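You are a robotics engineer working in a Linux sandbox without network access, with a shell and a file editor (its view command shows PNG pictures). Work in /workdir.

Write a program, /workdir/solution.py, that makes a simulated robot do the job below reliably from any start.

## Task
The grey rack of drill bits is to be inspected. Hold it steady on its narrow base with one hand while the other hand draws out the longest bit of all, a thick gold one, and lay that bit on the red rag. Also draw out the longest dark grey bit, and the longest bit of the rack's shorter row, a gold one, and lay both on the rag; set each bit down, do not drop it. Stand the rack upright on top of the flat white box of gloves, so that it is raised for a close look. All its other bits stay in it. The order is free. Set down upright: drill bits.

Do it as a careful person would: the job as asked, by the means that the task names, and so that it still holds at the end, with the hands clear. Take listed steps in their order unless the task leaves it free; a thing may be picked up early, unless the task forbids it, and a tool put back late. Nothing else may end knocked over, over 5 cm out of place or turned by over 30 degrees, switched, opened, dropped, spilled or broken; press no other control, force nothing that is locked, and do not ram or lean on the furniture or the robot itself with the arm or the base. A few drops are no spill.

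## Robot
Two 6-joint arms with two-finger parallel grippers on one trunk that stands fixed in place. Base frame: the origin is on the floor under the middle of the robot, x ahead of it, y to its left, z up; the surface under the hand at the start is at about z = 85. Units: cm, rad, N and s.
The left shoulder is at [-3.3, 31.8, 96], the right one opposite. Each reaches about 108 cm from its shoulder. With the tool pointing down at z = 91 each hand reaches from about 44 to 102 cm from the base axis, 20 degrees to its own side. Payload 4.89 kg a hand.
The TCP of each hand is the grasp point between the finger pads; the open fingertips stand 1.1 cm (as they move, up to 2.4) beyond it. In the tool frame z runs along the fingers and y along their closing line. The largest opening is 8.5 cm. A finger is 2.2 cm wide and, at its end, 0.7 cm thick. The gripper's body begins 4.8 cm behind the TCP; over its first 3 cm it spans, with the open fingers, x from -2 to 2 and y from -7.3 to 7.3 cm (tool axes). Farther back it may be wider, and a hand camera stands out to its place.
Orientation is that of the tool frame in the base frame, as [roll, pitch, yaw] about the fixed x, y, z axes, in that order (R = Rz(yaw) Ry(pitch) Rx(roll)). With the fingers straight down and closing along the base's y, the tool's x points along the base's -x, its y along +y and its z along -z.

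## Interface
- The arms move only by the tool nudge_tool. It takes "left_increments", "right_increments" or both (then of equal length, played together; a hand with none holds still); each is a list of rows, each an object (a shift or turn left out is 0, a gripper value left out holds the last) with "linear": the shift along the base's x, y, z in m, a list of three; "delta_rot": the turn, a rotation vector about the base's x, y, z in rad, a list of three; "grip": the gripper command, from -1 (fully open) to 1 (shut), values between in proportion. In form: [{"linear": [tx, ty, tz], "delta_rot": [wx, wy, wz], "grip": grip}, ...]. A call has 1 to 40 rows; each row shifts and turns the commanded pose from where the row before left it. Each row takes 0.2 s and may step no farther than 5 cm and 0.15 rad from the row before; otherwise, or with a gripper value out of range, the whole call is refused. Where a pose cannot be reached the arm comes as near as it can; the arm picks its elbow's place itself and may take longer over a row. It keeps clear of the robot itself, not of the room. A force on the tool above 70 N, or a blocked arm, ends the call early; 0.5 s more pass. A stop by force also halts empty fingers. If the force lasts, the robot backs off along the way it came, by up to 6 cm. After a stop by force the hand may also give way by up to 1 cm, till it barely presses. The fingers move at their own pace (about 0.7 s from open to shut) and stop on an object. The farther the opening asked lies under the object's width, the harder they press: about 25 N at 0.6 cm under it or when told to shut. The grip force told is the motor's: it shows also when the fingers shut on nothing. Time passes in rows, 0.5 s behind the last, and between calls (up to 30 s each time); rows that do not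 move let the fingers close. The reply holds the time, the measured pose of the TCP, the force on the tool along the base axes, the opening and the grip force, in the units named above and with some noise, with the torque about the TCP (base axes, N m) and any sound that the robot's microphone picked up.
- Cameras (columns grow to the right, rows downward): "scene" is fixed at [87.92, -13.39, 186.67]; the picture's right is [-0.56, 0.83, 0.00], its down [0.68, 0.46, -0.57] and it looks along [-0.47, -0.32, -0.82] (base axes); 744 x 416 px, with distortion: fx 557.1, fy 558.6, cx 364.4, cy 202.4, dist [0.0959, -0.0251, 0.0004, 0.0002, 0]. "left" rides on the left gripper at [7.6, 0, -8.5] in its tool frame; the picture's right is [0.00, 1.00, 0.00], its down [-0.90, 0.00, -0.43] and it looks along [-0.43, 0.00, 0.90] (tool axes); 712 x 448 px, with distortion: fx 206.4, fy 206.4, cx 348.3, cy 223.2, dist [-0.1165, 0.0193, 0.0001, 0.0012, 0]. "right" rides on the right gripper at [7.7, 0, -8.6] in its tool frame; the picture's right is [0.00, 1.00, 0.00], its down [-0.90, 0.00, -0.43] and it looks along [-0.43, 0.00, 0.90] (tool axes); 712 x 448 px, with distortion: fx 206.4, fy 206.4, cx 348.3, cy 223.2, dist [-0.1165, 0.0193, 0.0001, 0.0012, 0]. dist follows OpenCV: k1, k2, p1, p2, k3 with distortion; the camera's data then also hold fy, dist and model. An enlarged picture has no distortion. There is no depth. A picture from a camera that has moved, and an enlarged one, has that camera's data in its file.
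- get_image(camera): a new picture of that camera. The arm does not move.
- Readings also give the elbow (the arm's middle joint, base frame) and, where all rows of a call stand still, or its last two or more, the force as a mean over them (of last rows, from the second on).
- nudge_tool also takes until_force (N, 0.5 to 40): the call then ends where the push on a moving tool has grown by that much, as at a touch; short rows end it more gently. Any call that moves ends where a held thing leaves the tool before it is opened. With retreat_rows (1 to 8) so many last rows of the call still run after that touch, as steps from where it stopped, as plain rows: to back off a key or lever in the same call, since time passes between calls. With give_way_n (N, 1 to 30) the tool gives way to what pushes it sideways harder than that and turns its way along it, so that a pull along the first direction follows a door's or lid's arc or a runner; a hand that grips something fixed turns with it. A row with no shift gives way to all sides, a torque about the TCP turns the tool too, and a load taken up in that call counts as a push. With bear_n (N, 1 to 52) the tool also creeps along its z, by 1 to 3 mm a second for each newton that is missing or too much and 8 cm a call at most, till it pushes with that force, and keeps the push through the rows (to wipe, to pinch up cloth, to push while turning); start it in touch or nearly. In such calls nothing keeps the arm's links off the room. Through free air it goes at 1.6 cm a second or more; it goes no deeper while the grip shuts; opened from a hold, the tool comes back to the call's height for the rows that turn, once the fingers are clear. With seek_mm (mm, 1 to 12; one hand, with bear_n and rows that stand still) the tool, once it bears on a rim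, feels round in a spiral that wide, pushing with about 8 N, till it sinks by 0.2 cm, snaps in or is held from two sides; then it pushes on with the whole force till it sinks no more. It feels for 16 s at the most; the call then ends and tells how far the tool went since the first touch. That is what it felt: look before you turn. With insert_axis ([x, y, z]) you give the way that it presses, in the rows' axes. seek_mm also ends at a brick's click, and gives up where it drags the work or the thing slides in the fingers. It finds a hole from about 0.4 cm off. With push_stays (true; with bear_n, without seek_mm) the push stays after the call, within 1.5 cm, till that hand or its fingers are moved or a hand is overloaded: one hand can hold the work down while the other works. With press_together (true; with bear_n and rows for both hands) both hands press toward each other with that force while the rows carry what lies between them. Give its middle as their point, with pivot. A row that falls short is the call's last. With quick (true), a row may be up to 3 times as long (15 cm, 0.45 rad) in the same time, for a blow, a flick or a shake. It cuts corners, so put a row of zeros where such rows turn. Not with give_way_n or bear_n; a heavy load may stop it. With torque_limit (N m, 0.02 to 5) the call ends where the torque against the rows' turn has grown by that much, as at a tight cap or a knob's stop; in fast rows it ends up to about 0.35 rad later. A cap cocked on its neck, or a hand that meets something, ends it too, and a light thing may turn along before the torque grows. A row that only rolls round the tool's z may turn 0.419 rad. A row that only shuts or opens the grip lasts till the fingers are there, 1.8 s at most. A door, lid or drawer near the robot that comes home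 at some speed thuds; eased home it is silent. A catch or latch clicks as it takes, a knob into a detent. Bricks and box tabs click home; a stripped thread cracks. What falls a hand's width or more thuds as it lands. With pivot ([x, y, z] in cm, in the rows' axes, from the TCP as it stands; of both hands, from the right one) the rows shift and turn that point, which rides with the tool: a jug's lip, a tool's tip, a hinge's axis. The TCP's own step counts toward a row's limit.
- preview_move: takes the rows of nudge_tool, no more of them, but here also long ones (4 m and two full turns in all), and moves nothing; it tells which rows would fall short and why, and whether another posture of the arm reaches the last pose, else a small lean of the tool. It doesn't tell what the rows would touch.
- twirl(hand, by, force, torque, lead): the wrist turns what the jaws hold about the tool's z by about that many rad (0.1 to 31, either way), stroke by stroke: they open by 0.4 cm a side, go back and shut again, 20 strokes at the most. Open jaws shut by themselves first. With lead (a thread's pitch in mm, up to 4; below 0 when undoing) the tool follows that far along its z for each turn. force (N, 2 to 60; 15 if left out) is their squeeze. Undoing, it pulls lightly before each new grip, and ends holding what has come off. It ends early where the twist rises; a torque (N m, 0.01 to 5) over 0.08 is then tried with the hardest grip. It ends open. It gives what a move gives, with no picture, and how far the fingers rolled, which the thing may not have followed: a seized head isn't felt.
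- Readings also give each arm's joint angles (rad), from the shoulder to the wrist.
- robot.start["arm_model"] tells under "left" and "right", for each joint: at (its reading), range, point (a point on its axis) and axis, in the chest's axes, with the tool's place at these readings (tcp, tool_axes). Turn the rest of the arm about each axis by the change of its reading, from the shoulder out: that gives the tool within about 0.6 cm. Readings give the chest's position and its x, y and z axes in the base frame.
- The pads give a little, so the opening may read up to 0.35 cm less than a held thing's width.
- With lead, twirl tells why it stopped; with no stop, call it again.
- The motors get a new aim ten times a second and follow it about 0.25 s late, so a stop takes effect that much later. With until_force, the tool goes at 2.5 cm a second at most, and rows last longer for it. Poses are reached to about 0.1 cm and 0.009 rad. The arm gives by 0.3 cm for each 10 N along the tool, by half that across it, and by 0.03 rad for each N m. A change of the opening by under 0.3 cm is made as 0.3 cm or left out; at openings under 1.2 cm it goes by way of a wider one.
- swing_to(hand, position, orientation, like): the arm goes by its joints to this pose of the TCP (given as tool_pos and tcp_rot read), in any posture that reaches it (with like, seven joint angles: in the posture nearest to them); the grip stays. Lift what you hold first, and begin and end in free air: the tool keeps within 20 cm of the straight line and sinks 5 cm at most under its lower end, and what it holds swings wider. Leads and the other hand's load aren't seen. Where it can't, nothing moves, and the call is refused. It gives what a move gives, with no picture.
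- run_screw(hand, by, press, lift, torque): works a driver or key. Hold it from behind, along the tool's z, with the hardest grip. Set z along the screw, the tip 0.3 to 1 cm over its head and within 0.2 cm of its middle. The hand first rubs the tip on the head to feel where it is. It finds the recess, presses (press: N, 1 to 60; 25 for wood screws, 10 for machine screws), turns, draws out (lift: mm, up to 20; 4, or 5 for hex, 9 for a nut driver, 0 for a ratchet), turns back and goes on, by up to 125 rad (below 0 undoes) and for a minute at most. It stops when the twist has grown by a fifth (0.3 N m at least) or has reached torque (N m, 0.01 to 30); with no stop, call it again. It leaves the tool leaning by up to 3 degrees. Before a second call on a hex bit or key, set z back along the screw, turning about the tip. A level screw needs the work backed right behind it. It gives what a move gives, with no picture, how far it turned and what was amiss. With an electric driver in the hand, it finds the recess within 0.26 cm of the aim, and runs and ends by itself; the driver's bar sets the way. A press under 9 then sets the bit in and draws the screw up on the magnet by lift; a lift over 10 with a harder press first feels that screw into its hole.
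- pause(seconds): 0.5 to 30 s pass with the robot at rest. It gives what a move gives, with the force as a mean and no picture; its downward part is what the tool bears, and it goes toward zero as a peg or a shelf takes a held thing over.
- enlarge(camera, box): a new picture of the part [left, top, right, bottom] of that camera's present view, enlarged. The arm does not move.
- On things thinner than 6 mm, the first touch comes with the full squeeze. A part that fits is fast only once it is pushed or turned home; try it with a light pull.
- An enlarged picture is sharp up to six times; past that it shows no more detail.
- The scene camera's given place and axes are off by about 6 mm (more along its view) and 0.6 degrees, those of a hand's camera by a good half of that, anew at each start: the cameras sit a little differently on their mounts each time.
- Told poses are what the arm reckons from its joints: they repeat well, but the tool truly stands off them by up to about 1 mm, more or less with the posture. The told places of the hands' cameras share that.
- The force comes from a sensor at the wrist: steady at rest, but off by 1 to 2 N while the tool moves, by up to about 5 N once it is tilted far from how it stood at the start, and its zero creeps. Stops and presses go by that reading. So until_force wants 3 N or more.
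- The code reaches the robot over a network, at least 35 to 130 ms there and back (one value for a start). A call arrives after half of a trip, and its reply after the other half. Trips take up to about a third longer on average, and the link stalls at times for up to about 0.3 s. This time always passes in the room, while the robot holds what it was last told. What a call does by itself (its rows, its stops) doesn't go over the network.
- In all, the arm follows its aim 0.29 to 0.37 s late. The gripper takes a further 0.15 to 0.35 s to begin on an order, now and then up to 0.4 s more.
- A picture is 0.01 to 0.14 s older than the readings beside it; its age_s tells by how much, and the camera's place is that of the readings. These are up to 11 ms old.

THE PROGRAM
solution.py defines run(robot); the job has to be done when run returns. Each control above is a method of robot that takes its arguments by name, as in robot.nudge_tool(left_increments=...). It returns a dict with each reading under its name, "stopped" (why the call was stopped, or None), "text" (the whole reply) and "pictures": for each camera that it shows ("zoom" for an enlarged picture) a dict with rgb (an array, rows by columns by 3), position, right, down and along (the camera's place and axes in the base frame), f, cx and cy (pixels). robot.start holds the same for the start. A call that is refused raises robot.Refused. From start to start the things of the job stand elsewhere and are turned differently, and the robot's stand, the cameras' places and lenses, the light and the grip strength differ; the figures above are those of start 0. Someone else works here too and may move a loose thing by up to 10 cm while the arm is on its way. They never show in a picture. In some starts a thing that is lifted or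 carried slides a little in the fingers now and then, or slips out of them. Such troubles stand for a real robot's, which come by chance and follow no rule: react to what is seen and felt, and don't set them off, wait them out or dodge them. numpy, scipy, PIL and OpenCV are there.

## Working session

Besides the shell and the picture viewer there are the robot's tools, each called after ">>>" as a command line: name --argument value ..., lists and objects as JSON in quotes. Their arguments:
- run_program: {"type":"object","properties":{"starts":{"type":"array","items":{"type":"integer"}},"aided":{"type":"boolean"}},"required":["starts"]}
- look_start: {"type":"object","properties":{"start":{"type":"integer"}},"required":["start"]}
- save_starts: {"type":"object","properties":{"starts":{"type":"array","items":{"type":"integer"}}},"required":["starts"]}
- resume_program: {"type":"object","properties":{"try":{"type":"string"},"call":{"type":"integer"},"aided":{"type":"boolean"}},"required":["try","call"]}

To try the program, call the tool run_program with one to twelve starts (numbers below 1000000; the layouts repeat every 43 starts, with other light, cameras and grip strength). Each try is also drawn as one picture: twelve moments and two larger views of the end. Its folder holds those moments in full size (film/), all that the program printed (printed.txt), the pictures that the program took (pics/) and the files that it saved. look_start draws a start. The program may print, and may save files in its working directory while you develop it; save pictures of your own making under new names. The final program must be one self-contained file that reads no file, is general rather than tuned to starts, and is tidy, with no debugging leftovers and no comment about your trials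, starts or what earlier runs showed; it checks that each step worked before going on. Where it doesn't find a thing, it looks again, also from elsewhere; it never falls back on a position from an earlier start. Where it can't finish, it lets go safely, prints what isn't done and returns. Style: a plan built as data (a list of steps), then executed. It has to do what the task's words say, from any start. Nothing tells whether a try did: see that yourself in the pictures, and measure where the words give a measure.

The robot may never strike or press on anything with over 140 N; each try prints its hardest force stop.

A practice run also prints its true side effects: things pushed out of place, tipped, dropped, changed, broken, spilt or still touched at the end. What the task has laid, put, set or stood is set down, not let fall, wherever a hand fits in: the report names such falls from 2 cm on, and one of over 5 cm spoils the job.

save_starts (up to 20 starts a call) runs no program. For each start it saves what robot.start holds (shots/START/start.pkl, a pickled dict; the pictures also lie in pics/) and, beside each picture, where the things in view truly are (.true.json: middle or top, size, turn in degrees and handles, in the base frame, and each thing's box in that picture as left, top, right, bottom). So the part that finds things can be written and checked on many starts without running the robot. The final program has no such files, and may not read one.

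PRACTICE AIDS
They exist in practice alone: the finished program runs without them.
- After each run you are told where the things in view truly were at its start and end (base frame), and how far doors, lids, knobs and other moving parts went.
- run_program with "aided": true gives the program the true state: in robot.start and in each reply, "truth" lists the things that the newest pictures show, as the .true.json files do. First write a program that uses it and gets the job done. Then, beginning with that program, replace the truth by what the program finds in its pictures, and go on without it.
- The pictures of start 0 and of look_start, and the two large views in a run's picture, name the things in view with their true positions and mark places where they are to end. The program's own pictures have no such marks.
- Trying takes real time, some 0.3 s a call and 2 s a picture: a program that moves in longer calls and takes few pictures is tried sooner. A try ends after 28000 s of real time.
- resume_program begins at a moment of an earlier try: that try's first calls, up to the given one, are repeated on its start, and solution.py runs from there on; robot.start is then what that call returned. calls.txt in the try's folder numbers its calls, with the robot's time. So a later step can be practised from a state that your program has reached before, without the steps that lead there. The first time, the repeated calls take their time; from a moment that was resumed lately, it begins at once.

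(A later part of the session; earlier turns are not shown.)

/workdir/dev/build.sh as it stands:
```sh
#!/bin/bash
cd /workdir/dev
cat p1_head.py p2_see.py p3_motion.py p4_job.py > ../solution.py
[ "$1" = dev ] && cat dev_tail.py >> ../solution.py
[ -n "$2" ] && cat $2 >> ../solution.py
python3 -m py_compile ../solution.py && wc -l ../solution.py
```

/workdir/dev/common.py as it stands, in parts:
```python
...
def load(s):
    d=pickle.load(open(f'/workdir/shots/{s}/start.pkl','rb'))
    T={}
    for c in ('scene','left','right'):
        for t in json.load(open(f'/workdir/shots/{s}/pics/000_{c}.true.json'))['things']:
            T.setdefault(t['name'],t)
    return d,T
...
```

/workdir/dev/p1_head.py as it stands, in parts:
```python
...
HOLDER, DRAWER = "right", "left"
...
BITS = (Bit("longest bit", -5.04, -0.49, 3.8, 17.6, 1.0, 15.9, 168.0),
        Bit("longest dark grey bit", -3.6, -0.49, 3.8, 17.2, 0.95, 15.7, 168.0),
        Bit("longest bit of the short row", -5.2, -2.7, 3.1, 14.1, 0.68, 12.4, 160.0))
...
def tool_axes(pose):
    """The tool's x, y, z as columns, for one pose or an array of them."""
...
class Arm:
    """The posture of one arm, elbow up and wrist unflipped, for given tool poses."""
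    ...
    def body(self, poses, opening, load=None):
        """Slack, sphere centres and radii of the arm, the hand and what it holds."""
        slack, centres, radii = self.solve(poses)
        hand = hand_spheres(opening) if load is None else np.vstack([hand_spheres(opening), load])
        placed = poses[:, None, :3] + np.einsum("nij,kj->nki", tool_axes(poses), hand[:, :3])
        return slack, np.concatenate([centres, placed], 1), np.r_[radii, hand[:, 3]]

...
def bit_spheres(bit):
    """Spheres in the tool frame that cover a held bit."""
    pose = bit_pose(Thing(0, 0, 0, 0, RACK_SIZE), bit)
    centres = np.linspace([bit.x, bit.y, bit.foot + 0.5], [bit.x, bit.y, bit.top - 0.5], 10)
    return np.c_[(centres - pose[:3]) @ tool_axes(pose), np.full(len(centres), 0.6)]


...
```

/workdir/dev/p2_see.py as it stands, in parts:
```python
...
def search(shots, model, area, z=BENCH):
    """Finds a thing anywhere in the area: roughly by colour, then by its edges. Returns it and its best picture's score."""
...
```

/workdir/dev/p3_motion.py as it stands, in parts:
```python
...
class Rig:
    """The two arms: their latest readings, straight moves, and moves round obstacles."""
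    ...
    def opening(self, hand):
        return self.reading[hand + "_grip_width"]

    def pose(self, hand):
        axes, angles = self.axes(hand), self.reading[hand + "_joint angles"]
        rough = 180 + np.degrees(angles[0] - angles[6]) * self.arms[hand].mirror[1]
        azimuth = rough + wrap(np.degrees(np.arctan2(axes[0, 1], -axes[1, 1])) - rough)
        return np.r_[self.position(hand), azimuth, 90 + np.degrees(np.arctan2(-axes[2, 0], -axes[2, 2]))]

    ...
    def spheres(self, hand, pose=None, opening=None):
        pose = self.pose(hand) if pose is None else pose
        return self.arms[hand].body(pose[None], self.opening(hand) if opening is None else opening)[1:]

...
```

```bash
cd /workdir/runs; cut -c1-170 016_start8/log.txt | sed -n 1,110p
```

```text
2.0   l survey 6 [ 52.7   -4.93 120.71 180.01  84.61] F [-0.5, 0.2, 0.4] T [-0.04, -0.08, -0.02] 8.52 
4.3   r survey 8 [ 52.76 -54.95 120.76 180.08  84.61] F [0.0, -0.5, -0.8] T [0.06, 0.02, -0.02] 8.52 
4.3 pic 0 left survey
4.3     true drill index [53.2, -44.6, 93.2] -24.0 tilt 0 [85.0, 101.5]
4.3     true shop rag [43.3, -19.2, 85.1] 0 tilt 0 0
4.3     true box of nitrile gloves [38.9, -63.4, 88.3] 33.0 tilt 0 [85.0, 91.6]
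4.3 pic 1 right survey
4.3   search rag [ 43.58 -19.48   1.29] 0.8 cpu 0.7
4.3   search glove box [ 39.1  -64.    32.69] 1.0 cpu 1.5
4.3   search rack [ 53.24 -44.93 336.49] 0.81 cpu 3.2
16.3   r inspect_rack/bring_rack 18 [ 53.66 -48.42 110.85 276.62 119.11] F [0.9, -1.2, -0.7] T [0.17, 0.15, 0.07] 8.52 
16.3 pic 2 right inspect_rack
16.3   CONF inspect_rack [-0.    0.04 -0.12] sup [0.82 0.85 0.75] mount [ 0.45 -0.07  0.07 -0.09  0.03 -0.05]
19.1   r lift_rack/bring_rack 1 [ 53.67 -48.43 110.85 276.54 118.99] F [1.0, -0.8, -0.8] T [0.13, 0.15, 0.08] 2.75 
24.1   r lift_rack/bring_rack 21 [ 54.27 -41.38 107.27 156.19  90.23] F [1.0, 0.0, -0.8] T [-0.01, 0.15, 0.0] 2.75 
24.1 pic 3 right lift_rack
24.1   CONF lift_rack [ 0.04  0.05 -0.14] sup [0.82 0.84 0.76 0.89] mount [ 0.4  -0.08  0.03 -0.1   0.05 -0.04]
26.5   r lift_rack/bring_rack 2 [ 54.14 -41.33 105.6  156.19  90.23] F [0.1, -0.2, -0.4] T [0.03, 0.0, -0.01] 2.75 
30.3   r reach/lift_rack 15 [ 54.29 -41.35 100.79 156.19  89.6 ] F [0.2, 0.1, -0.2] T [-0.02, 0.03, 0.0] 2.75 
31.4   force right [ 0.1 -0.1 -0.3] [0.02, 0.01, 0.0] 2.75
33.0   r pinch/lift_rack 1 [ 54.29 -41.38 100.8  156.3   89.71] F [-0.3, -1.4, -0.3] T [0.19, -0.05, 0.07] 1.48 
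35.0   r lift_rack/bring_rack 6 [ 54.24 -41.39 102.39 155.67  90.  ] F [0.9, -0.2, -10.4] T [0.38, -0.04, -0.02] 1.48 
36.1   force right [  0.6  -0.2 -10.7] [0.41, -0.08, -0.01] 1.48
39.5   r carry_rack/bring_rack 13 [ 47.06 -34.96 102.42 110.29  90.  ] F [0.7, -0.6, -9.9] T [0.24, -0.3, -0.01] 1.48 
42.0   r stand_rack/bring_rack 11 [ 47.09 -34.96 100.84 110.29  89.83] F [0.5, 0.3, -8.7] T [0.27, -0.33, -0.01] 1.48 stopped in row 10 (right hand): the force on the too
43.2   r stand_rack/bring_rack 2 [ 47.06 -34.97 100.85 110.29  89.89] F [1.3, -1.8, -4.0] T [0.21, -0.36, -0.02] 1.48 
45.0   r leave/stand_rack 1 [ 47.06 -34.94 100.86 110.29  89.89] F [0.7, 0.2, 0.0] T [-0.02, 0.09, -0.01] 2.75 
47.3   r leave/stand_rack 8 [ 47.04 -34.93 107.17 110.29  89.89] F [0.4, 0.3, -0.3] T [-0.04, 0.06, -0.01] 2.75 
47.3 pic 4 right stand_rack
47.3     true drill index [43.9, -36.5, 93.2] -70.0 tilt 0 [85.0, 101.5]
47.3   CONF stand_rack [-0.03  0.06 -0.03] sup [0.91] mount [ 0.42 -0.06  0.03 -0.1   0.05 -0.04]
51.5   r hold_base 1 [ 47.04 -34.93 107.17 110.29  89.89] F [0.6, 0.0, -0.4] T [0.0, 0.09, -0.01] 8.52 
52.8   r hold_base 2 [ 47.05 -34.91 110.98 110.29  89.89] F [0.6, 0.0, -1.1] T [0.01, 0.08, -0.02] 8.52 
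55.9   r hold_base 12 [ 47.7  -46.2  111.01 110.05  33.22] F [1.2, -3.0, -2.4] T [0.42, 0.28, 0.04] 8.52 
58.1   r hold_base 7 [ 47.78 -46.22  95.36 109.98  32.99] F [1.5, -2.7, -2.6] T [0.41, 0.29, 0.08] 8.52 
58.1 pic 5 right hold_base
58.1   CONF hold_base [-0.05  0.08  0.19] sup [0.9  0.79] mount [ 0.44 -0.09  0.01 -0.09  0.06 -0.04]
59.9   r hold_base 2 [ 47.37 -44.96  94.44 109.98  32.99] F [1.7, -3.3, -2.7] T [0.47, 0.31, 0.08] 8.52 
63.7   r reach/hold_base 15 [ 45.94 -41.05  91.86 110.5   32.99] F [1.5, -3.4, -2.2] T [0.42, 0.28, 0.04] 8.52 
67.6   r reach/hold_base 16 [ 45.67 -41.1   88.19 110.5   32.99] F [1.1, -2.7, -2.4] T [0.39, 0.26, 0.04] 8.52 
69.7   r pinch/hold_base 1 [ 45.65 -41.11  88.2  110.49  32.99] F [1.6, -4.3, -0.7] T [0.8, 0.27, 0.37] 8.16 
74.6   l inspect_rack/draw 21 [ 45.34 -33.23 110.82  64.96 119.16] F [0.3, 0.0, -0.5] T [-0.02, 0.12, -0.05] 8.52 
74.6 pic 6 left inspect_rack
74.6   CONF inspect_rack [ 0.01 -0.    0.11] sup [0.78] mount [ 0.43 -0.09  0.01  0.06  0.04 -0.11]
77.2   l draw/move_bit 1 [ 45.33 -33.22 110.84  64.96 119.16] F [0.4, 0.2, -0.5] T [-0.05, 0.12, -0.05] 2.01 
80.9   l draw/move_bit 14 [ 38.03 -24.59 104.97 116.43 168.1 ] F [1.5, -1.6, -0.9] T [-0.02, -0.02, -0.05] 2.01 
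82.0   l draw/move_bit 2 [ 38.12 -24.67 102.65 116.51 167.81] F [1.3, -1.6, -1.0] T [-0.01, -0.03, -0.03] 2.01 
82.0 pic 7 left draw
82.0   CONF draw [-0.09 -0.    0.06] sup [0.78 0.73] mount [ 0.43 -0.09  0.01 -0.06  0.02 -0.15]
84.5   l draw/move_bit 5 [ 39.26 -27.17 101.96 116.45 168.5 ] F [1.0, -1.2, -1.0] T [-0.02, -0.02, -0.04] 1.96 
87.4   l reach/draw 11 [ 40.92 -30.26 101.24 116.51 167.69] F [1.2, -1.4, -1.3] T [-0.07, -0.04, -0.04] 1.96 
88.8   l pinch/draw 1 [ 40.91 -30.26 101.24 116.4  167.69] F [1.2, -1.4, -1.3] T [-0.05, -0.02, -0.05] 0.95 
92.1   l draw/move_bit 13 [ 40.83 -30.25 108.1  116.4  167.69] F [1.0, -1.5, -1.9] T [-0.05, -0.06, -0.03] 0.95 
94.3   l draw/move_bit 7 [ 38.11 -24.6  109.42 116.46 168.38] F [1.2, -1.4, -1.6] T [0.0, -0.03, -0.03] 0.95 
96.2   l draw/move_bit 6 [ 38.11 -24.58 102.6  116.46 168.38] F [1.1, -1.2, -1.7] T [-0.03, -0.03, -0.02] 0.95 
100.4   l lay/move_bit 27 [ 38.01 -24.6  102.58 185.06 112.  ] F [0.2, -0.2, -0.2] T [0.06, -0.04, 0.04] 0.95 
101.6   force right [ 1.1 -3.5 -1.8] [0.52, 0.27, 0.07] 8.16
104.5   l survey/recover 11 [ 52.78  -4.89 120.78 180.04  84.1 ] F [-0.3, 0.0, -1.1] T [0.01, -0.07, -0.01] 0.95 
104.5 pic 8 left survey
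104.5     true 10 mm drill bit [47.4, -5.0, 118.4] 89.0 tilt 84 [117.0, 119.7]
104.5   search rag [ 43.52 -19.2    1.04] 0.72 cpu 0.3
108.5   l lay/move_bit 14 [ 47.42 -15.32  91.31 225.97  78.08] F [-0.2, 0.4, -0.9] T [-0.02, -0.04, 0.01] 0.95 
108.5 pic 9 left lay
108.5     true 10 mm drill bit [43.6, -19.3, 89.5] 136.0 tilt 90 [88.8, 90.1]
108.5   search rag [ 43.59 -19.05  91.39] 0.55 cpu 1.0
113.8   l set_down/lay 21 [ 47.39 -15.17  87.71 225.97  78.2 ] F [-0.2, 0.3, 0.7] T [0.0, -0.01, 0.0] 0.95 stopped in row 18 (left hand): the force on the tool changed by
115.0   l set_down/lay 2 [ 47.41 -15.17  87.8  225.97  78.08] F [-0.1, 0.4, -0.5] T [-0.01, -0.03, 0.0] 0.95 
116.3   l leave/set_down 1 [ 47.41 -15.17  87.81 225.97  78.08] F [-0.1, 0.4, -0.1] T [-0.04, 0.0, 0.01] 1.96 
118.7   l leave/set_down 8 [ 48.33 -14.18  94.13 225.99  78.08] F [0.2, 0.1, -0.6] T [-0.01, 0.06, -0.04] 1.96 
118.7 pic 10 left lay
118.7     true 10 mm drill bit [43.6, -19.2, 85.6] 137.0 tilt 90 [84.9, 86.2]
120.0   l draw/move_bit 1 [ 48.31 -14.19  94.11 225.99  78.08] F [0.0, 0.2, -0.7] T [-0.02, 0.04, -0.05] 1.96 
125.5   l draw/move_bit 24 [ 38.39 -25.92 102.52 116.4  168.21] F [1.3, -1.7, -1.1] T [-0.04, -0.02, -0.04] 1.96 
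125.5 pic 11 left draw
125.5   CONF draw [-0.05  0.01 -0.4 ] sup [0.79 0.73 0.71] mount [ 0.43 -0.09  0.01 -0.07  0.05 -0.16]
128.5   l draw/move_bit 6 [ 39.86 -28.61 101.82 116.33 168.21] F [0.6, -1.3, -1.3] T [-0.09, -0.05, 0.03] 1.96 
131.5   l reach/draw 11 [ 41.28 -31.59 101.06 116.36 167.7 ] F [0.6, -1.6, -1.3] T [-0.04, -0.06, 0.03] 1.96 
133.0   l pinch/draw 1 [ 41.29 -31.59 101.06 116.42 167.7 ] F [0.2, -1.3, -1.2] T [-0.02, -0.05, 0.05] 0.88 
136.4   l draw/move_bit 13 [ 41.31 -31.61 107.87 116.37 167.7 ] F [1.2, -1.4, -1.9] T [-0.06, -0.05, -0.04] 0.88 
138.5   l draw/move_bit 7 [ 38.47 -25.88 109.21 116.39 167.98] F [1.1, -2.1, -1.7] T [-0.01, -0.05, 0.01] 0.88 
140.5   l draw/move_bit 6 [ 38.48 -25.89 102.45 116.39 167.98] F [1.1, -1.5, -1.5] T [0.0, -0.02, -0.02] 0.88 
146.7   l lay/move_bit 27 [ 49.76 -17.45  96.88 225.97  78.6 ] F [0.0, 0.2, -0.8] T [0.01, 0.0, -0.02] 0.88 
148.4   l lay/move_bit 5 [ 49.71 -17.4   91.26 225.85  77.57] F [0.2, 0.2, -0.6] T [0.0, 0.02, -0.01] 0.88 
148.4 pic 12 left lay
148.4     true 9.5 mm drill bit [45.8, -21.4, 89.4] 136.0 tilt 90 [88.8, 90.1]
148.4   search rag [ 42.29 -19.25  -0.51] 0.52 cpu 1.0
153.7   l set_down/lay 21 [ 49.74 -17.39  87.71 226.27  78.03] F [-0.5, 0.1, 0.8] T [-0.01, -0.06, -0.01] 0.88 stopped in row 18 (left hand): the force on the tool change
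154.9   l set_down/lay 2 [ 49.72 -17.4   87.79 226.26  78.31] F [0.1, 0.1, -0.5] T [0.01, 0.01, -0.02] 0.88 
156.2   l leave/set_down 1 [ 49.72 -17.39  87.8  226.26  78.31] F [0.0, 0.2, 0.1] T [-0.02, 0.03, -0.03] 2.01 
158.6   l leave/set_down 8 [ 50.64 -16.45  94.11 226.25  78.08] F [-0.3, 0.4, -0.4] T [-0.04, -0.02, -0.02] 2.01 
158.6 pic 13 left lay
158.6     true 9.5 mm drill bit [45.9, -21.5, 85.5] 137.0 tilt 90 [84.9, 86.2]
160.7   l draw/move_bit 1 [ 50.61 -16.45  94.12 226.25  78.08] F [-0.5, 0.4, -0.6] T [-0.06, -0.03, -0.02] 1.68 
162.0   l draw/move_bit 2 [ 50.61 -16.46  97.05 226.25  78.08] F [-0.2, 0.4, -0.6] T [-0.05, 0.01, -0.02] 1.68 
167.3   l draw/move_bit 23 [ 36.   -25.45 100.27 116.33 160.19] F [1.3, -1.4, -1.1] T [-0.02, 0.0, -0.05] 1.68 
167.3 pic 14 left draw
167.3   CONF draw [-0.06 -0.02 -0.26] sup [0.76 0.73 0.71 0.64] mount [ 0.43 -0.09  0.01 -0.09  0.07 -0.17]
170.6   l draw/move_bit 6 [ 37.3  -28.04  99.16 116.21 159.79] F [0.5, -0.8, -1.3] T [-0.07, -0.05, 0.0] 1.68 
173.6   l reach/draw 11 [ 38.64 -30.94  97.99 116.76 159.79] F [0.8, -1.1, -1.1] T [-0.03, -0.02, 0.0] 1.68 
174.9   l pinch/draw 1 [ 38.69 -30.96  97.99 116.76 159.79] F [0.8, -0.7, -1.3] T [-0.06, -0.02, -0.02] 0.68 
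178.3   l draw/move_bit 13 [ 38.71 -30.96 104.77 116.3  160.13] F [1.0, -1.4, -1.7] T [-0.04, -0.03, -0.03] 0.68 
180.4   l draw/move_bit 7 [ 36.02 -25.44 107.06 116.24 160.07] F [1.1, -1.7, -1.6] T [-0.01, -0.03, -0.02] 0.68 
182.4   l draw/move_bit 6 [ 35.99 -25.4  100.23 116.25 160.42] F [1.2, -1.5, -1.2] T [0.0, 0.01, -0.03] 0.68 
188.6   l lay/move_bit 27 [ 44.35 -13.95  91.15 225.95  69.83] F [0.4, -0.1, -0.1] T [0.04, 0.07, -0.04] 0.68 
188.6 pic 15 left lay
188.6     true 6.8 mm drill bit [41.3, -17.1, 89.4] -44.0 tilt 90 [89.1, 89.8]
188.6   search rag [ 43.52 -19.    91.33] 0.63 cpu 0.7
193.4   l set_down/lay 20 [ 44.41 -13.81  87.76 225.95  69.83] F [0.5, 0.3, 1.0] T [-0.01, 0.09, -0.03] 0.68 stopped in row 17 (left hand): the force on the tool changed 
194.5   l set_down/lay 2 [ 44.4  -13.81  87.85 225.95  69.83] F [0.6, 0.5, 0.2] T [-0.04, 0.08, -0.02] 0.68 
195.9   l leave/set_down 1 [ 44.4  -13.81  87.86 225.95  69.83] F [0.5, 0.3, 0.4] T [-0.02, 0.09, -0.03] 1.68 
```

```bash
cd /workdir/runs; sed -n 40,47p 016_start8/calls.txt; ls 016_start8; cat 016_start8/printed.txt
cat > /workdir/solution.py <<'E'
def run(robot):
    s = robot.start
    print({k: v for k, v in s.items() if k not in ("pictures", "arm_model", "truth")})
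E
```

```text
40 92.1 s nudge_tool
41 94.3 s nudge_tool
42 96.2 s nudge_tool
43 100.4 s nudge_tool
44 101.6 s pause
45 104.5 s nudge_tool
46 104.6 s get_image
47 108.5 s nudge_tool
calls.txt
film
film.png
log.json
log.txt
pics
printed.txt
solution.py
Trouble with 'lay the longest bit on the rag': the left hand fell short of its aim
Done.
```

>>> resume_program --try "016_start8" --call 43 --aided true

```text
start 8: the program ran to its end; ended at 100 s after 0 calls; force stops 0; side effects: drill index is still touched; drill is still touched; picture: runs/017_start8/film.png
truly, at the start (base frame, cm): drill index middle [53.2, -44.6, 93.2], turned -24.0 degrees; 10 mm drill bit middle [48.4, -43.1, 95.7], turned 60.0 degrees; shop rag middle [43.3, -19.2, 85.1], its own corners [[34.4, -11.0, 85.1], [35.0, -27.7, 85.2], [51.7, -27.2, 85.1], [51.1, -10.5, 85.2]], 100% lying open; 9.5 mm drill bit middle [49.7, -43.6, 95.5], turned 97.0 degrees; 6.8 mm drill bit middle [47.3, -45.0, 93.6], turned -24.0 degrees; box of nitrile gloves middle [38.9, -63.4, 88.3], turned 33.0 degrees; 9 mm drill bit middle [50.9, -44.2, 95.3], turned 134.0 degrees; 8.7 mm drill bit middle [52.2, -44.7, 95.1], turned 171.0 degrees; 6.4 mm drill bit middle [49.4, -45.9, 93.5], turned 50.0 degrees; 8.5 mm drill bit middle [53.4, -45.3, 95.1], turned -152.0 degrees; 6 mm drill bit middle [50.3, -46.3, 93.3], turned 87.0 degrees; 8 mm drill bit middle [54.6, -45.8, 94.8], turned -115.0 degrees; 5.8 mm drill bit middle [51.3, -46.7, 93.2], turned 124.0 degrees; 5.5 mm drill bit middle [52.2, -47.1, 93.1], turned 161.0 degrees; 7.5 mm drill bit middle [55.7, -46.3, 94.6], turned -78.0 degrees; 5.2 mm drill bit middle [53.1, -47.5, 92.9], turned -162.0 degrees
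truly, at the end (base frame, cm): drill index middle [43.9, -36.5, 93.2], turned -69.0 degrees; 10 mm drill bit middle [34.5, -25.0, 98.0], turned 88.0 degrees; shop rag middle [43.3, -19.2, 85.1], its own corners [[34.4, -11.0, 85.1], [35.0, -27.7, 85.2], [51.7, -27.2, 85.1], [51.1, -10.5, 85.2]], 100% lying open; 9.5 mm drill bit middle [42.1, -33.3, 95.5], turned 52.0 degrees; 6.8 mm drill bit middle [39.5, -32.5, 93.6], turned -69.0 degrees; box of nitrile gloves middle [38.9, -63.4, 88.3], turned 33.0 degrees; 4 mm drill bit middle [43.3, -42.7, 92.4], turned -23.0 degrees; 4.2 mm drill bit middle [43.0, -41.9, 92.5], turned -60.0 degrees; 4.5 mm drill bit middle [42.7, -41.1, 92.6], turned -97.0 degrees; 4.8 mm drill bit middle [42.4, -40.2, 92.8], turned -134.0 degrees; 5 mm drill bit middle [42.1, -39.4, 92.8], turned -171.0 degrees; 7 mm drill bit middle [45.3, -41.6, 94.4], turned -50.0 degrees; 7.2 mm drill bit middle [44.9, -40.5, 94.5], turned -86.0 degrees; 5.2 mm drill bit middle [41.7, -38.5, 92.9], turned 152.0 degrees; 7.5 mm drill bit middle [44.4, -39.4, 94.6], turned -123.0 degrees; 8 mm drill bit middle [44.0, -38.3, 94.8], turned -160.0 degrees
{'stopped': None, 'text': "t: 100.4\nleft_tool_pos: [38.01, -24.59, 102.6]\nleft_tcp_rot: [-3.138, 0.384, -3.053]\nleft_force: [0.2, -0.2, -0.2]\nleft_wrist_torque: [0.06, -0.04, 0.04]\nleft_grip_width: 0.95\nleft_gripper_force: 28.8\nleft_joint angles: [1.052, 0.541, 0.0, 1.265, 1.976, 1.916, 1.11]\nleft_elbow: [16.2, 22.69, 132.4]\nleft hand out of reach, approached as far as the arm can: row 17 (row 17: the arm would meet the other arm; short by 0.0 cm and 0.105 rad)\nright_tool_pos: [45.63, -41.13, 88.22]\nright_tcp_rot: [3.14, -0.995, 1.931]\nright_force: [1.0, -2.2, -2.5]\nright_wrist_torque: [0.08,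 0.29, 0.1]\nright_grip_width: 8.16\nright_gripper_force: 28.8\nright_joint angles: [-0.641, 0.328, 0.0, 1.998, 1.414, 1.1, 0.337]\nright_elbow: [17.4, -49.6, 136.2]\nleft joints allow a turn about the tool's z of: [0.0, -1.92]\nchest position: [-0.01, -0.0, 96.0]\nchest axes: [[1.0, 0.0, 0.0], [0.0, 1.0, 0.0], [0.0, 0.0, 1.0]]", 't': 100.4, 'left_tool_pos': [38.01, -24.59, 102.6], 'left_tcp_rot': [-3.138, 0.384, -3.053], 'left_force': [0.2, -0.2, -0.2], 'left_wrist_torque': [0.06, -0.04, 0.04], 'left_grip_width': 0.95, 'left_gripper_force': 28.8, 'left_joint angles': [1.052, 0.541, 0.0, 1.265, 1.976, 1.916, 1.11], 'left_elbow': [16.2, 22.69, 132.4], 'left hand out of reach, approached as far as the arm can': 'row 17 (row 17: the arm would meet the other arm; short by 0.0 cm and 0.105 rad)', 'right_tool_pos': [45.63, -41.13, 88.22], 'right_tcp_rot': [3.14, -0.995, 1.931], 'right_force': [1.0, -2.2, -2.5], 'right_wrist_torque': [0.08, 0.29, 0.1], 'right_grip_width': 8.16, 'right_gripper_force': 28.8, 'right_joint angles': [-0.641, 0.328, 0.0, 1.998, 1.414, 1.1, 0.337], 'right_elbow': [17.4, -49.6, 136.2], "left joints allow a turn about the tool's z of": [0.0, -1.92], 'chest position': [-0.01, -0.0, 96.0], 'chest axes': [[1.0, 0.0, 0.0], [0.0, 1.0, 0.0], [0.0, 0.0, 1.0]]}
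```

```bash
cd /workdir/dev; ./r <<'E'
from t_see import *
d,T=load(8)
L,R=Arm(d,'left'),Arm(d,'right')
rp=np.array([45.63,-41.13,88.22,110.5,33.])
_,rc,rr=R.body(rp[None],8.16)
a=np.array([38.11,-24.58,102.6,116.46,168.38]);b=np.r_[a[:3],226,78]
for u in np.linspace(0,1,16):
    p=a+u*(b-a)
    s,c,r=L.body(p[None],.95,bit_spheres(BITS[0]))
    D=np.linalg.norm(c[0][:,None]-rc[0][None],axis=-1)-r[:,None]-rr[None]
    i,j=np.unravel_index(D.argmin(),D.shape)
    print(p.round(0),'slack %.2f'%s[0],'gap %.1f'%D.min(),i,j,c[0,i],r[i],rc[0,j],rr[j], 'armonly %.1f'%D[:22].min(), np.unravel_index(D[:22].argmin(),D[:22].shape))
print(len(r),len(rr))
E
```

```text
[ 38. -25. 103. 116. 168.] slack 0.67 gap 9.9 40 3 [ 30.14 -21.13 103.97] 1.5 [ 16.44 -32.58 104.05] 6.5 armonly 20.3 (np.int64(18), np.int64(2))
[ 38. -25. 103. 124. 162.] slack 0.70 gap 8.9 40 3 [ 29.86 -22.32 104.66] 1.5 [ 16.44 -32.58 104.05] 6.5 armonly 18.4 (np.int64(21), np.int64(3))
[ 38. -25. 103. 131. 156.] slack 0.69 gap 8.2 40 3 [ 29.81 -23.58 105.32] 1.5 [ 16.44 -32.58 104.05] 6.5 armonly 16.0 (np.int64(21), np.int64(4))
[ 38. -25. 103. 138. 150.] slack 0.67 gap 7.7 40 3 [ 29.99 -24.85 105.96] 1.5 [ 16.44 -32.58 104.05] 6.5 armonly 13.2 (np.int64(21), np.int64(4))
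[ 38. -25. 103. 146. 144.] slack 0.63 gap 7.3 40 4 [ 30.41 -26.1  106.56] 1.5 [ 18.63 -34.21 112.09] 6.5 armonly 10.7 (np.int64(21), np.int64(4))
[ 38. -25. 103. 153. 138.] slack 0.60 gap 7.1 40 4 [ 31.06 -27.27 107.11] 1.5 [ 18.63 -34.21 112.09] 6.5 armonly 8.5 (np.int64(21), np.int64(4))
[ 38. -25. 103. 160. 132.] slack 0.59 gap 6.0 28 4 [ 27.04 -20.61 115.56] 3.9 [ 18.63 -34.21 112.09] 6.5 armonly 6.1 (np.int64(21), np.int64(5))
[ 38. -25. 103. 168. 126.] slack 0.59 gap 4.1 21 5 [ 24.15 -21.5  122.13] 4.3 [ 20.83 -35.85 120.14] 6.5 armonly 4.1 (np.int64(21), np.int64(5))
[ 38. -25. 103. 175. 120.] slack 0.61 gap 3.0 21 5 [ 25.99 -23.49 123.53] 4.3 [ 20.83 -35.85 120.14] 6.5 armonly 3.0 (np.int64(21), np.int64(5))
[ 38. -25. 103. 182. 114.] slack 0.63 gap 3.0 31 6 [ 27.48 -24.99 126.32] 3.9 [ 23.02 -37.49 128.19] 6.5 armonly 3.1 (np.int64(21), np.int64(5))
[ 38. -25. 103. 189. 108.] slack 0.66 gap 3.2 31 6 [ 30.13 -25.91 127.31] 3.9 [ 23.02 -37.49 128.19] 6.5 armonly 3.4 (np.int64(21), np.int64(6))
[ 38. -25. 103. 197. 102.] slack 0.68 gap 3.8 24 4 [ 28.69 -27.42 110.31] 2.0 [ 18.63 -34.21 112.09] 6.5 armonly 4.7 (np.int64(21), np.int64(6))
[ 38. -25. 103. 204.  96.] slack 0.69 gap 4.3 24 4 [ 29.92 -28.24 111.3 ] 2.0 [ 18.63 -34.21 112.09] 6.5 armonly 6.7 (np.int64(21), np.int64(6))
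[ 38. -25. 103. 211.  90.] slack 0.70 gap 5.3 24 4 [ 31.27 -28.75 112.19] 2.0 [ 18.63 -34.21 112.09] 6.5 armonly 9.1 (np.int64(21), np.int64(6))
[ 38. -25. 103. 219.  84.] slack 0.69 gap 6.2 52 3 [ 28.96 -31.91  99.59] 0.6 [ 16.44 -32.58 104.05] 6.5 armonly 11.6 (np.int64(21), np.int64(6))
[ 38. -25. 103. 226.  78.] slack 0.68 gap 6.7 52 3 [ 29.79 -33.19 100.84] 0.6 [ 16.44 -32.58 104.05] 6.5 armonly 14.1 (np.int64(21), np.int64(6))
62 52
```

```bash
cd /workdir/dev; cat > x_prev.py <<'E'


import pickle as _pickle
_MODEL = __MODEL__
def run(robot):
    robot.start["arm_model"] = _MODEL
    rig = Rig(robot); _rig.append(rig); rng = np.random.default_rng(0); out = []
    here = rig.pose(DRAWER); other = rig.spheres(HOLDER)
    while len(out) < 90:
        goal = np.r_[rng.uniform([30, -50, 90], [58, -15, 125]), rng.uniform(40, 280), rng.uniform(60, 170)]
        poses = np.linspace(here, goal, 41)
        slack, c, r = rig.arms[DRAWER].body(poses, rig.opening(DRAWER))
        D = np.linalg.norm(c[:, :, None] - other[0][:, None], axis=-1) - r[:, None] - other[1]
        gaps = D.min((1, 2))
        if gaps.min() > 4.5 or slack[:np.argmax(gaps < -1) or 41].min() < 0.1: continue
        axes = np.concatenate([[rig.axes(DRAWER)], tool_axes(poses[1:])])
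        turns = Rotation.from_matrix(axes[1:] @ axes[:-1].transpose(0, 2, 1)).as_rotvec()
        rows = [{"linear": a.tolist(), "delta_rot": b.tolist()} for a, b in zip(np.diff(poses[:, :3], axis=0) / 100, turns)]
        reply = robot.preview_move(left_increments=rows)
        out.append((poses, D.astype('f2'), reply["text"]))
    _pickle.dump(out, open("prev.pkl", "wb"))
E
python3 - <<'E'
import pickle,json,numpy as np
d=pickle.load(open('/workdir/shots/8/start.pkl','rb'))
s=open('/workdir/dev/x_prev.py').read().replace('__MODEL__',json.dumps(d['arm_model'],default=lambda a:np.array(a).tolist()))
open('/workdir/dev/_x.py','w').write(s)
E
./build.sh dev _x.py
```

```text
1272 ../solution.py
```

>>> resume_program --try "016_start8" --call 42 --aided true

```text
start 8: the program crashed; ended at 96 s after 0 calls; force stops 0; side effects: drill index is still touched; drill is still touched; picture: runs/018_start8/film.png
truly, at the start (base frame, cm): drill index middle [53.2, -44.6, 93.2], turned -24.0 degrees; 10 mm drill bit middle [48.4, -43.1, 95.7], turned 60.0 degrees; shop rag middle [43.3, -19.2, 85.1], its own corners [[34.4, -11.0, 85.1], [35.0, -27.7, 85.2], [51.7, -27.2, 85.1], [51.1, -10.5, 85.2]], 100% lying open; 9.5 mm drill bit middle [49.7, -43.6, 95.5], turned 97.0 degrees; 6.8 mm drill bit middle [47.3, -45.0, 93.6], turned -24.0 degrees; box of nitrile gloves middle [38.9, -63.4, 88.3], turned 33.0 degrees; 9 mm drill bit middle [50.9, -44.2, 95.3], turned 134.0 degrees; 8.7 mm drill bit middle [52.2, -44.7, 95.1], turned 171.0 degrees; 6.4 mm drill bit middle [49.4, -45.9, 93.5], turned 50.0 degrees; 8.5 mm drill bit middle [53.4, -45.3, 95.1], turned -152.0 degrees; 6 mm drill bit middle [50.3, -46.3, 93.3], turned 87.0 degrees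; 8 mm drill bit middle [54.6, -45.8, 94.8], turned -115.0 degrees; 5.8 mm drill bit middle [51.3, -46.7, 93.2], turned 124.0 degrees; 5.5 mm drill bit middle [52.2, -47.1, 93.1], turned 161.0 degrees; 7.5 mm drill bit middle [55.7, -46.3, 94.6], turned -78.0 degrees; 5.2 mm drill bit middle [53.1, -47.5, 92.9], turned -162.0 degrees
truly, at the end (base frame, cm): drill index middle [43.8, -36.5, 93.2], turned -69.0 degrees; 10 mm drill bit middle [38.9, -26.3, 97.1], turned 14.0 degrees; shop rag middle [43.3, -19.2, 85.1], its own corners [[34.4, -11.0, 85.1], [35.0, -27.7, 85.2], [51.7, -27.2, 85.1], [51.1, -10.5, 85.2]], 100% lying open; 9.5 mm drill bit middle [42.1, -33.3, 95.5], turned 52.0 degrees; 6.8 mm drill bit middle [39.5, -32.5, 93.6], turned -69.0 degrees; box of nitrile gloves middle [38.9, -63.4, 88.3], turned 33.0 degrees; 4 mm drill bit middle [43.3, -42.7, 92.4], turned -22.0 degrees; 4.2 mm drill bit middle [43.0, -41.9, 92.5], turned -59.0 degrees; 4.5 mm drill bit middle [42.7, -41.1, 92.6], turned -96.0 degrees; 4.8 mm drill bit middle [42.4, -40.2, 92.8], turned -133.0 degrees; 5 mm drill bit middle [42.1, -39.4, 92.8], turned -170.0 degrees; 7 mm drill bit middle [45.3, -41.6, 94.4], turned -49.0 degrees; 7.2 mm drill bit middle [44.9, -40.5, 94.5], turned -86.0 degrees; 5.2 mm drill bit middle [41.7, -38.5, 92.9], turned 153.0 degrees; 7.5 mm drill bit middle [44.4, -39.4, 94.6], turned -123.0 degrees; 8 mm drill bit middle [44.0, -38.3, 94.8], turned -160.0 degrees
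, line 88, in _run_code
          ~~~~~~~~~~~~~~^^^^^^^^^^^^^^^
  File "<frozen runpy>", line 294, in run_path
  File "<frozen runpy>", line 98, in _run_module_code
  File "<frozen runpy>", line 88, in _run_code
  File "solution.py", line 1255, in <module>
    _MODEL = {"left": {"at": [0.60563, 0.24749, 0.0, 1.28352, 1.53065, 1.5708, 0.60615], "range": [[-2.96706, 2.96706], [-1.65806, 1.95477], [0.0, 0.0], [0.03491, 2.86234], [-1.15192, 4.76475], [-2.96706, 2.96706], [-3.05433, 3.05433]], "point": [[6.0, 42.0, 0.0], [-1.86, 30.65, 0.0], [-1.86, 30.65, 0.0], [14.16, 35.5, 41.21], [46.36, 13.2, 42.77], [39.13, 2.76, 42.77], [47.35, -2.94, 32.77]], "axis": [[0.0, 0.0, -1.0], [0.5694, 0.8221, 0.0], [0.0, 0.0, 0.0], [0.5694, 0.8221, 0.0], [-0.5694, -0.8221, 0.0], [0.8221, -0.5694, -0.0001], [0.0001, -0.0001, 1.0]], "slides": [false, false, false, false, false, false, false], "tcp": [47.35, -2.93, 18.56], "tool_axes": [[-1.0, -0.0004, 0.0001], [-0.0004, 1.0, 0.0001], [-0.0001, 0.0001, -1.0]]}, "right": {"at": [-0.44419, -0.39671, 0.0, 1.80031, 1.40342, 1.5694, -0.44611], "range": [[-2.96706, 2.96706], [-1.65806, 1.95477], [0.0, 0.0], [0.03491, 2.86234], [-1.15192, 4.76475], [-2.96706, 2.96706], [-3.05433, 3.05433]], "point": [[6.0, -42.0, 0.0], [11.93, -29.54, 0.0], [11.93, -29.54, 0.0], [-8.53, -34.31, 39.2], [26.38, -50.92, 45.72], [31.83, -39.45, 45.72], [40.87, -43.74, 35.72]], "axis": [[0.0, 0.0, 1.0], [0.4297, 0.903, 0.0], [0.0, 0.0, 0.0], [0.4297, 0.903, 0.0], [-0.4297, -0.903, 0.0], [-0.903, 0.4297, 0.0002], [0.0005, 0.0013, -1.0]], "slides": [false, false, false, false, false, false, false], "tcp": [40.87, -43.72, 21.51], "tool_axes": [[-1.0, -0.0019, -0.0005], [-0.0019, 1.0, 0.0013], [0.0005, 0.0013, -1.0]]}}
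                                                                                                                                                                                                                                                                                                                                                                                                                                                                                                                                                                                                ^^^^^
NameError: name 'false' is not defined. Did you mean: 'False'?
```

```bash
cd /workdir/dev; sed -i 's/false/False/g' _x.py; ./build.sh dev _x.py
```

```text
1272 ../solution.py
```

>>> resume_program --try "016_start8" --call 42 --aided true

```text
start 8: the program ran to its end; ended at 104 s after 90 calls; force stops 0; side effects: drill index is still touched; drill is still touched; picture: runs/019_start8/film.png
truly, at the start (base frame, cm): drill index middle [53.2, -44.6, 93.2], turned -24.0 degrees; 10 mm drill bit middle [48.4, -43.1, 95.7], turned 60.0 degrees; shop rag middle [43.3, -19.2, 85.1], its own corners [[34.4, -11.0, 85.1], [35.0, -27.7, 85.2], [51.7, -27.2, 85.1], [51.1, -10.5, 85.2]], 100% lying open; 9.5 mm drill bit middle [49.7, -43.6, 95.5], turned 97.0 degrees; 6.8 mm drill bit middle [47.3, -45.0, 93.6], turned -24.0 degrees; box of nitrile gloves middle [38.9, -63.4, 88.3], turned 33.0 degrees; 9 mm drill bit middle [50.9, -44.2, 95.3], turned 134.0 degrees; 8.7 mm drill bit middle [52.2, -44.7, 95.1], turned 171.0 degrees; 6.4 mm drill bit middle [49.4, -45.9, 93.5], turned 50.0 degrees; 8.5 mm drill bit middle [53.4, -45.3, 95.1], turned -152.0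 degrees; 6 mm drill bit middle [50.3, -46.3, 93.3], turned 87.0 degrees; 8 mm drill bit middle [54.6, -45.8, 94.8], turned -115.0 degrees; 5.8 mm drill bit middle [51.3, -46.7, 93.2], turned 124.0 degrees; 5.5 mm drill bit middle [52.2, -47.1, 93.1], turned 161.0 degrees; 7.5 mm drill bit middle [55.7, -46.3, 94.6], turned -78.0 degrees; 5.2 mm drill bit middle [53.1, -47.5, 92.9], turned -162.0 degrees
truly, at the end (base frame, cm): drill index middle [43.8, -36.5, 93.3], turned -69.0 degrees; 10 mm drill bit middle [38.9, -26.3, 97.1], turned 14.0 degrees; shop rag middle [43.3, -19.2, 85.1], its own corners [[34.4, -11.0, 85.1], [35.0, -27.7, 85.2], [51.7, -27.2, 85.1], [51.1, -10.5, 85.2]], 100% lying open; 9.5 mm drill bit middle [42.1, -33.3, 95.5], turned 52.0 degrees; 6.8 mm drill bit middle [39.5, -32.6, 93.6], turned -69.0 degrees; box of nitrile gloves middle [38.9, -63.4, 88.3], turned 33.0 degrees; 4 mm drill bit middle [43.3, -42.7, 92.4], turned -22.0 degrees; 4.2 mm drill bit middle [43.0, -41.9, 92.5], turned -59.0 degrees; 4.5 mm drill bit middle [42.7, -41.1, 92.6], turned -96.0 degrees; 4.8 mm drill bit middle [42.4, -40.2, 92.8], turned -133.0 degrees; 5 mm drill bit middle [42.1, -39.4, 92.8], turned -170.0 degrees; 7 mm drill bit middle [45.3, -41.6, 94.4], turned -49.0 degrees; 7.2 mm drill bit middle [44.9, -40.5, 94.5], turned -86.0 degrees; 5.2 mm drill bit middle [41.7, -38.5, 92.9], turned 153.0 degrees; 7.5 mm drill bit middle [44.4, -39.4, 94.6], turned -123.0 degrees; 8 mm drill bit middle [44.0, -38.3, 94.8], turned -160.0 degrees
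```

```bash
cd /workdir/dev; ./r <<'E'
import pickle,glob,re,numpy as np
out=pickle.load(open(sorted(glob.glob('/workdir/runs/*/prev.pkl'))[-1],'rb'))
print(out[0][2][:600]);print(out[1][2][:600])
E
```

```text
every row is in reach
left hand would fall short: row 18, 19, 20, 21, 22, 23, 24, 25, 26, 27, 28, 29, 30, 31, 32, 33, 34, 35, 36, 37, 38, 39, 40 (row 18: the arm would meet the other arm; short by 0.6 cm and 0.035 rad; no clear posture reaches the last pose from here)
```

```bash
cd /workdir/dev; ./r <<'E'
import pickle,glob,re,numpy as np
out=pickle.load(open(sorted(glob.glob('/workdir/runs/*/prev.pkl'))[-1],'rb'))
def nm(i): return 'sh' if i<2 else 'up' if i<8 else 'fore' if i<16 else 'w1' if i<19 else 'w2' if i<22 else 'body' if i<26 else 'wr' if i<32 else 'fing'
rows=[]
for poses,D,t in out:
    D=D.astype(float);g=D.min((1,2));m=re.search(r'\(row (\d+): ([^;]*)',t)
    if m:
        k=int(m.group(1));i,j=np.unravel_index(D[k].argmin(),D[k].shape)
        rows.append(('stop',nm(j),nm(i),round(g[k],1),round(g[k-1],1),int(i),int(j),m.group(2)[-12:]))
    else:
        k=g.argmin();i,j=np.unravel_index(D[k].argmin(),D[k].shape);rows.append(('ok',nm(j),nm(i),round(g[k],1),0,int(i),int(j),''))
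for r in sorted(rows,key=lambda r:(r[1],r[2],r[0],r[3])):print(*r)
E
```

```text
ok body fing 1.4 0 45 24 
stop body fing 0.1 0.6 32 24 he other arm
ok fing fing -1.8 0 32 50 
ok fing fing 0.2 0 48 48 
stop fing fing -1.6 -1.3 38 51 he shoulder)
ok up body -2.0 0 24 4 
stop up body -2.3 -2.0 24 4 he other arm
stop up body -0.2 -0.2 24 4 he other arm
ok up fing 3.5 0 40 6 
ok up fing 3.6 0 39 5 
stop up fing -0.8 -0.7 40 5 he other arm
stop up fing -0.5 -0.4 40 5 he other arm
stop up w1 1.0 1.6 18 2 he other arm
ok up w2 2.2 0 21 4 
ok up w2 2.8 0 20 5 
ok up w2 4.2 0 21 6 
stop up w2 -3.7 -1.9 21 5 he other arm
stop up w2 -3.7 -2.5 21 4 he other arm
stop up w2 -3.6 -2.3 21 4 he other arm
stop up w2 -3.5 -1.9 21 4 he other arm
stop up w2 -3.4 -2.4 21 4 he other arm
stop up w2 -3.2 -1.7 21 4 he other arm
stop up w2 -3.1 -2.2 21 4 he other arm
stop up w2 -3.0 -1.5 21 4 he other arm
stop up w2 -2.9 -2.1 21 5 he other arm
stop up w2 -2.8 -1.6 21 5 he other arm
stop up w2 -2.7 -1.5 21 5 he other arm
stop up w2 -2.6 -2.0 21 6 he other arm
stop up w2 -2.2 -1.5 21 6 he other arm
stop up w2 -2.2 -0.8 21 6 he other arm
stop up w2 -1.9 -1.2 21 4 he other arm
stop up w2 -1.8 -1.3 21 5 he other arm
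stop up w2 -1.7 -1.3 21 6 he other arm
stop up w2 -1.5 -0.7 21 5 he other arm
stop up w2 -0.7 -0.0 21 6 he other arm
stop up w2 -0.7 0.0 21 5 he other arm
stop up w2 -0.5 0.2 21 6 he other arm
stop up w2 -0.4 0.7 21 4 he other arm
stop up w2 0.2 0.9 21 6 he other arm
stop up w2 0.2 1.4 21 6 he other arm
stop up w2 0.2 1.4 21 6 he other arm
stop up w2 0.3 1.1 21 3 he other arm
stop up w2 2.8 2.9 21 6 he other arm
ok up wr -8.0 0 31 5 
ok up wr -3.7 0 27 3 
ok up wr -3.2 0 31 3 
ok up wr 0.3 0 31 4 
ok up wr 1.1 0 31 5 
ok up wr 1.2 0 31 4 
ok up wr 1.9 0 31 6 
ok up wr 2.0 0 31 5 
ok up wr 2.2 0 31 4 
ok up wr 2.5 0 31 5 
ok up wr 2.7 0 31 4 
stop up wr -2.9 -1.5 31 5 he other arm
stop up wr -2.7 -1.3 29 5 he other arm
stop up wr -2.7 -1.8 28 5 he other arm
stop up wr -2.6 -1.2 28 4 he other arm
stop up wr -2.4 -1.3 29 5 he other arm
stop up wr -2.3 -1.8 26 4 he other arm
stop up wr -2.3 -1.4 29 5 he other arm
stop up wr -2.1 -1.3 27 4 he other arm
stop up wr -2.0 -1.5 31 5 he other arm
stop up wr -1.9 -0.6 31 6 he other arm
stop up wr -1.9 -1.2 26 5 he other arm
stop up wr -1.8 -1.2 27 4 he other arm
stop up wr -1.7 -0.3 29 4 he other arm
stop up wr -1.6 -1.2 31 5 he other arm
stop up wr -1.6 -0.5 31 4 he other arm
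stop up wr -1.6 -0.9 28 4 he other arm
stop up wr -1.5 -1.1 31 4 he other arm
stop up wr -1.5 -0.3 29 4 he other arm
stop up wr -1.5 -0.9 31 5 he other arm
stop up wr -1.4 -0.7 31 4 he other arm
stop up wr -1.4 -0.6 31 6 he other arm
stop up wr -1.1 -0.3 29 4 he other arm
stop up wr -1.0 -1.2 31 5 he other arm
stop up wr -0.9 -0.5 31 6 he other arm
stop up wr -0.9 -0.5 28 5 he other arm
stop up wr -0.8 0.1 31 4 he other arm
stop up wr -0.6 0.2 29 4 he other arm
stop up wr -0.6 0.4 31 4 he other arm
stop up wr -0.3 0.5 27 3 he other arm
stop up wr -0.1 0.1 27 6 he other arm
stop up wr -0.0 1.2 31 4 he other arm
stop up wr 0.1 -0.2 31 5 he other arm
stop up wr 0.3 0.5 31 6 he other arm
stop up wr 0.4 0.9 31 3 he other arm
stop up wr 1.1 1.6 27 6 he other arm
stop up wr 1.4 1.5 31 6 he other arm
```

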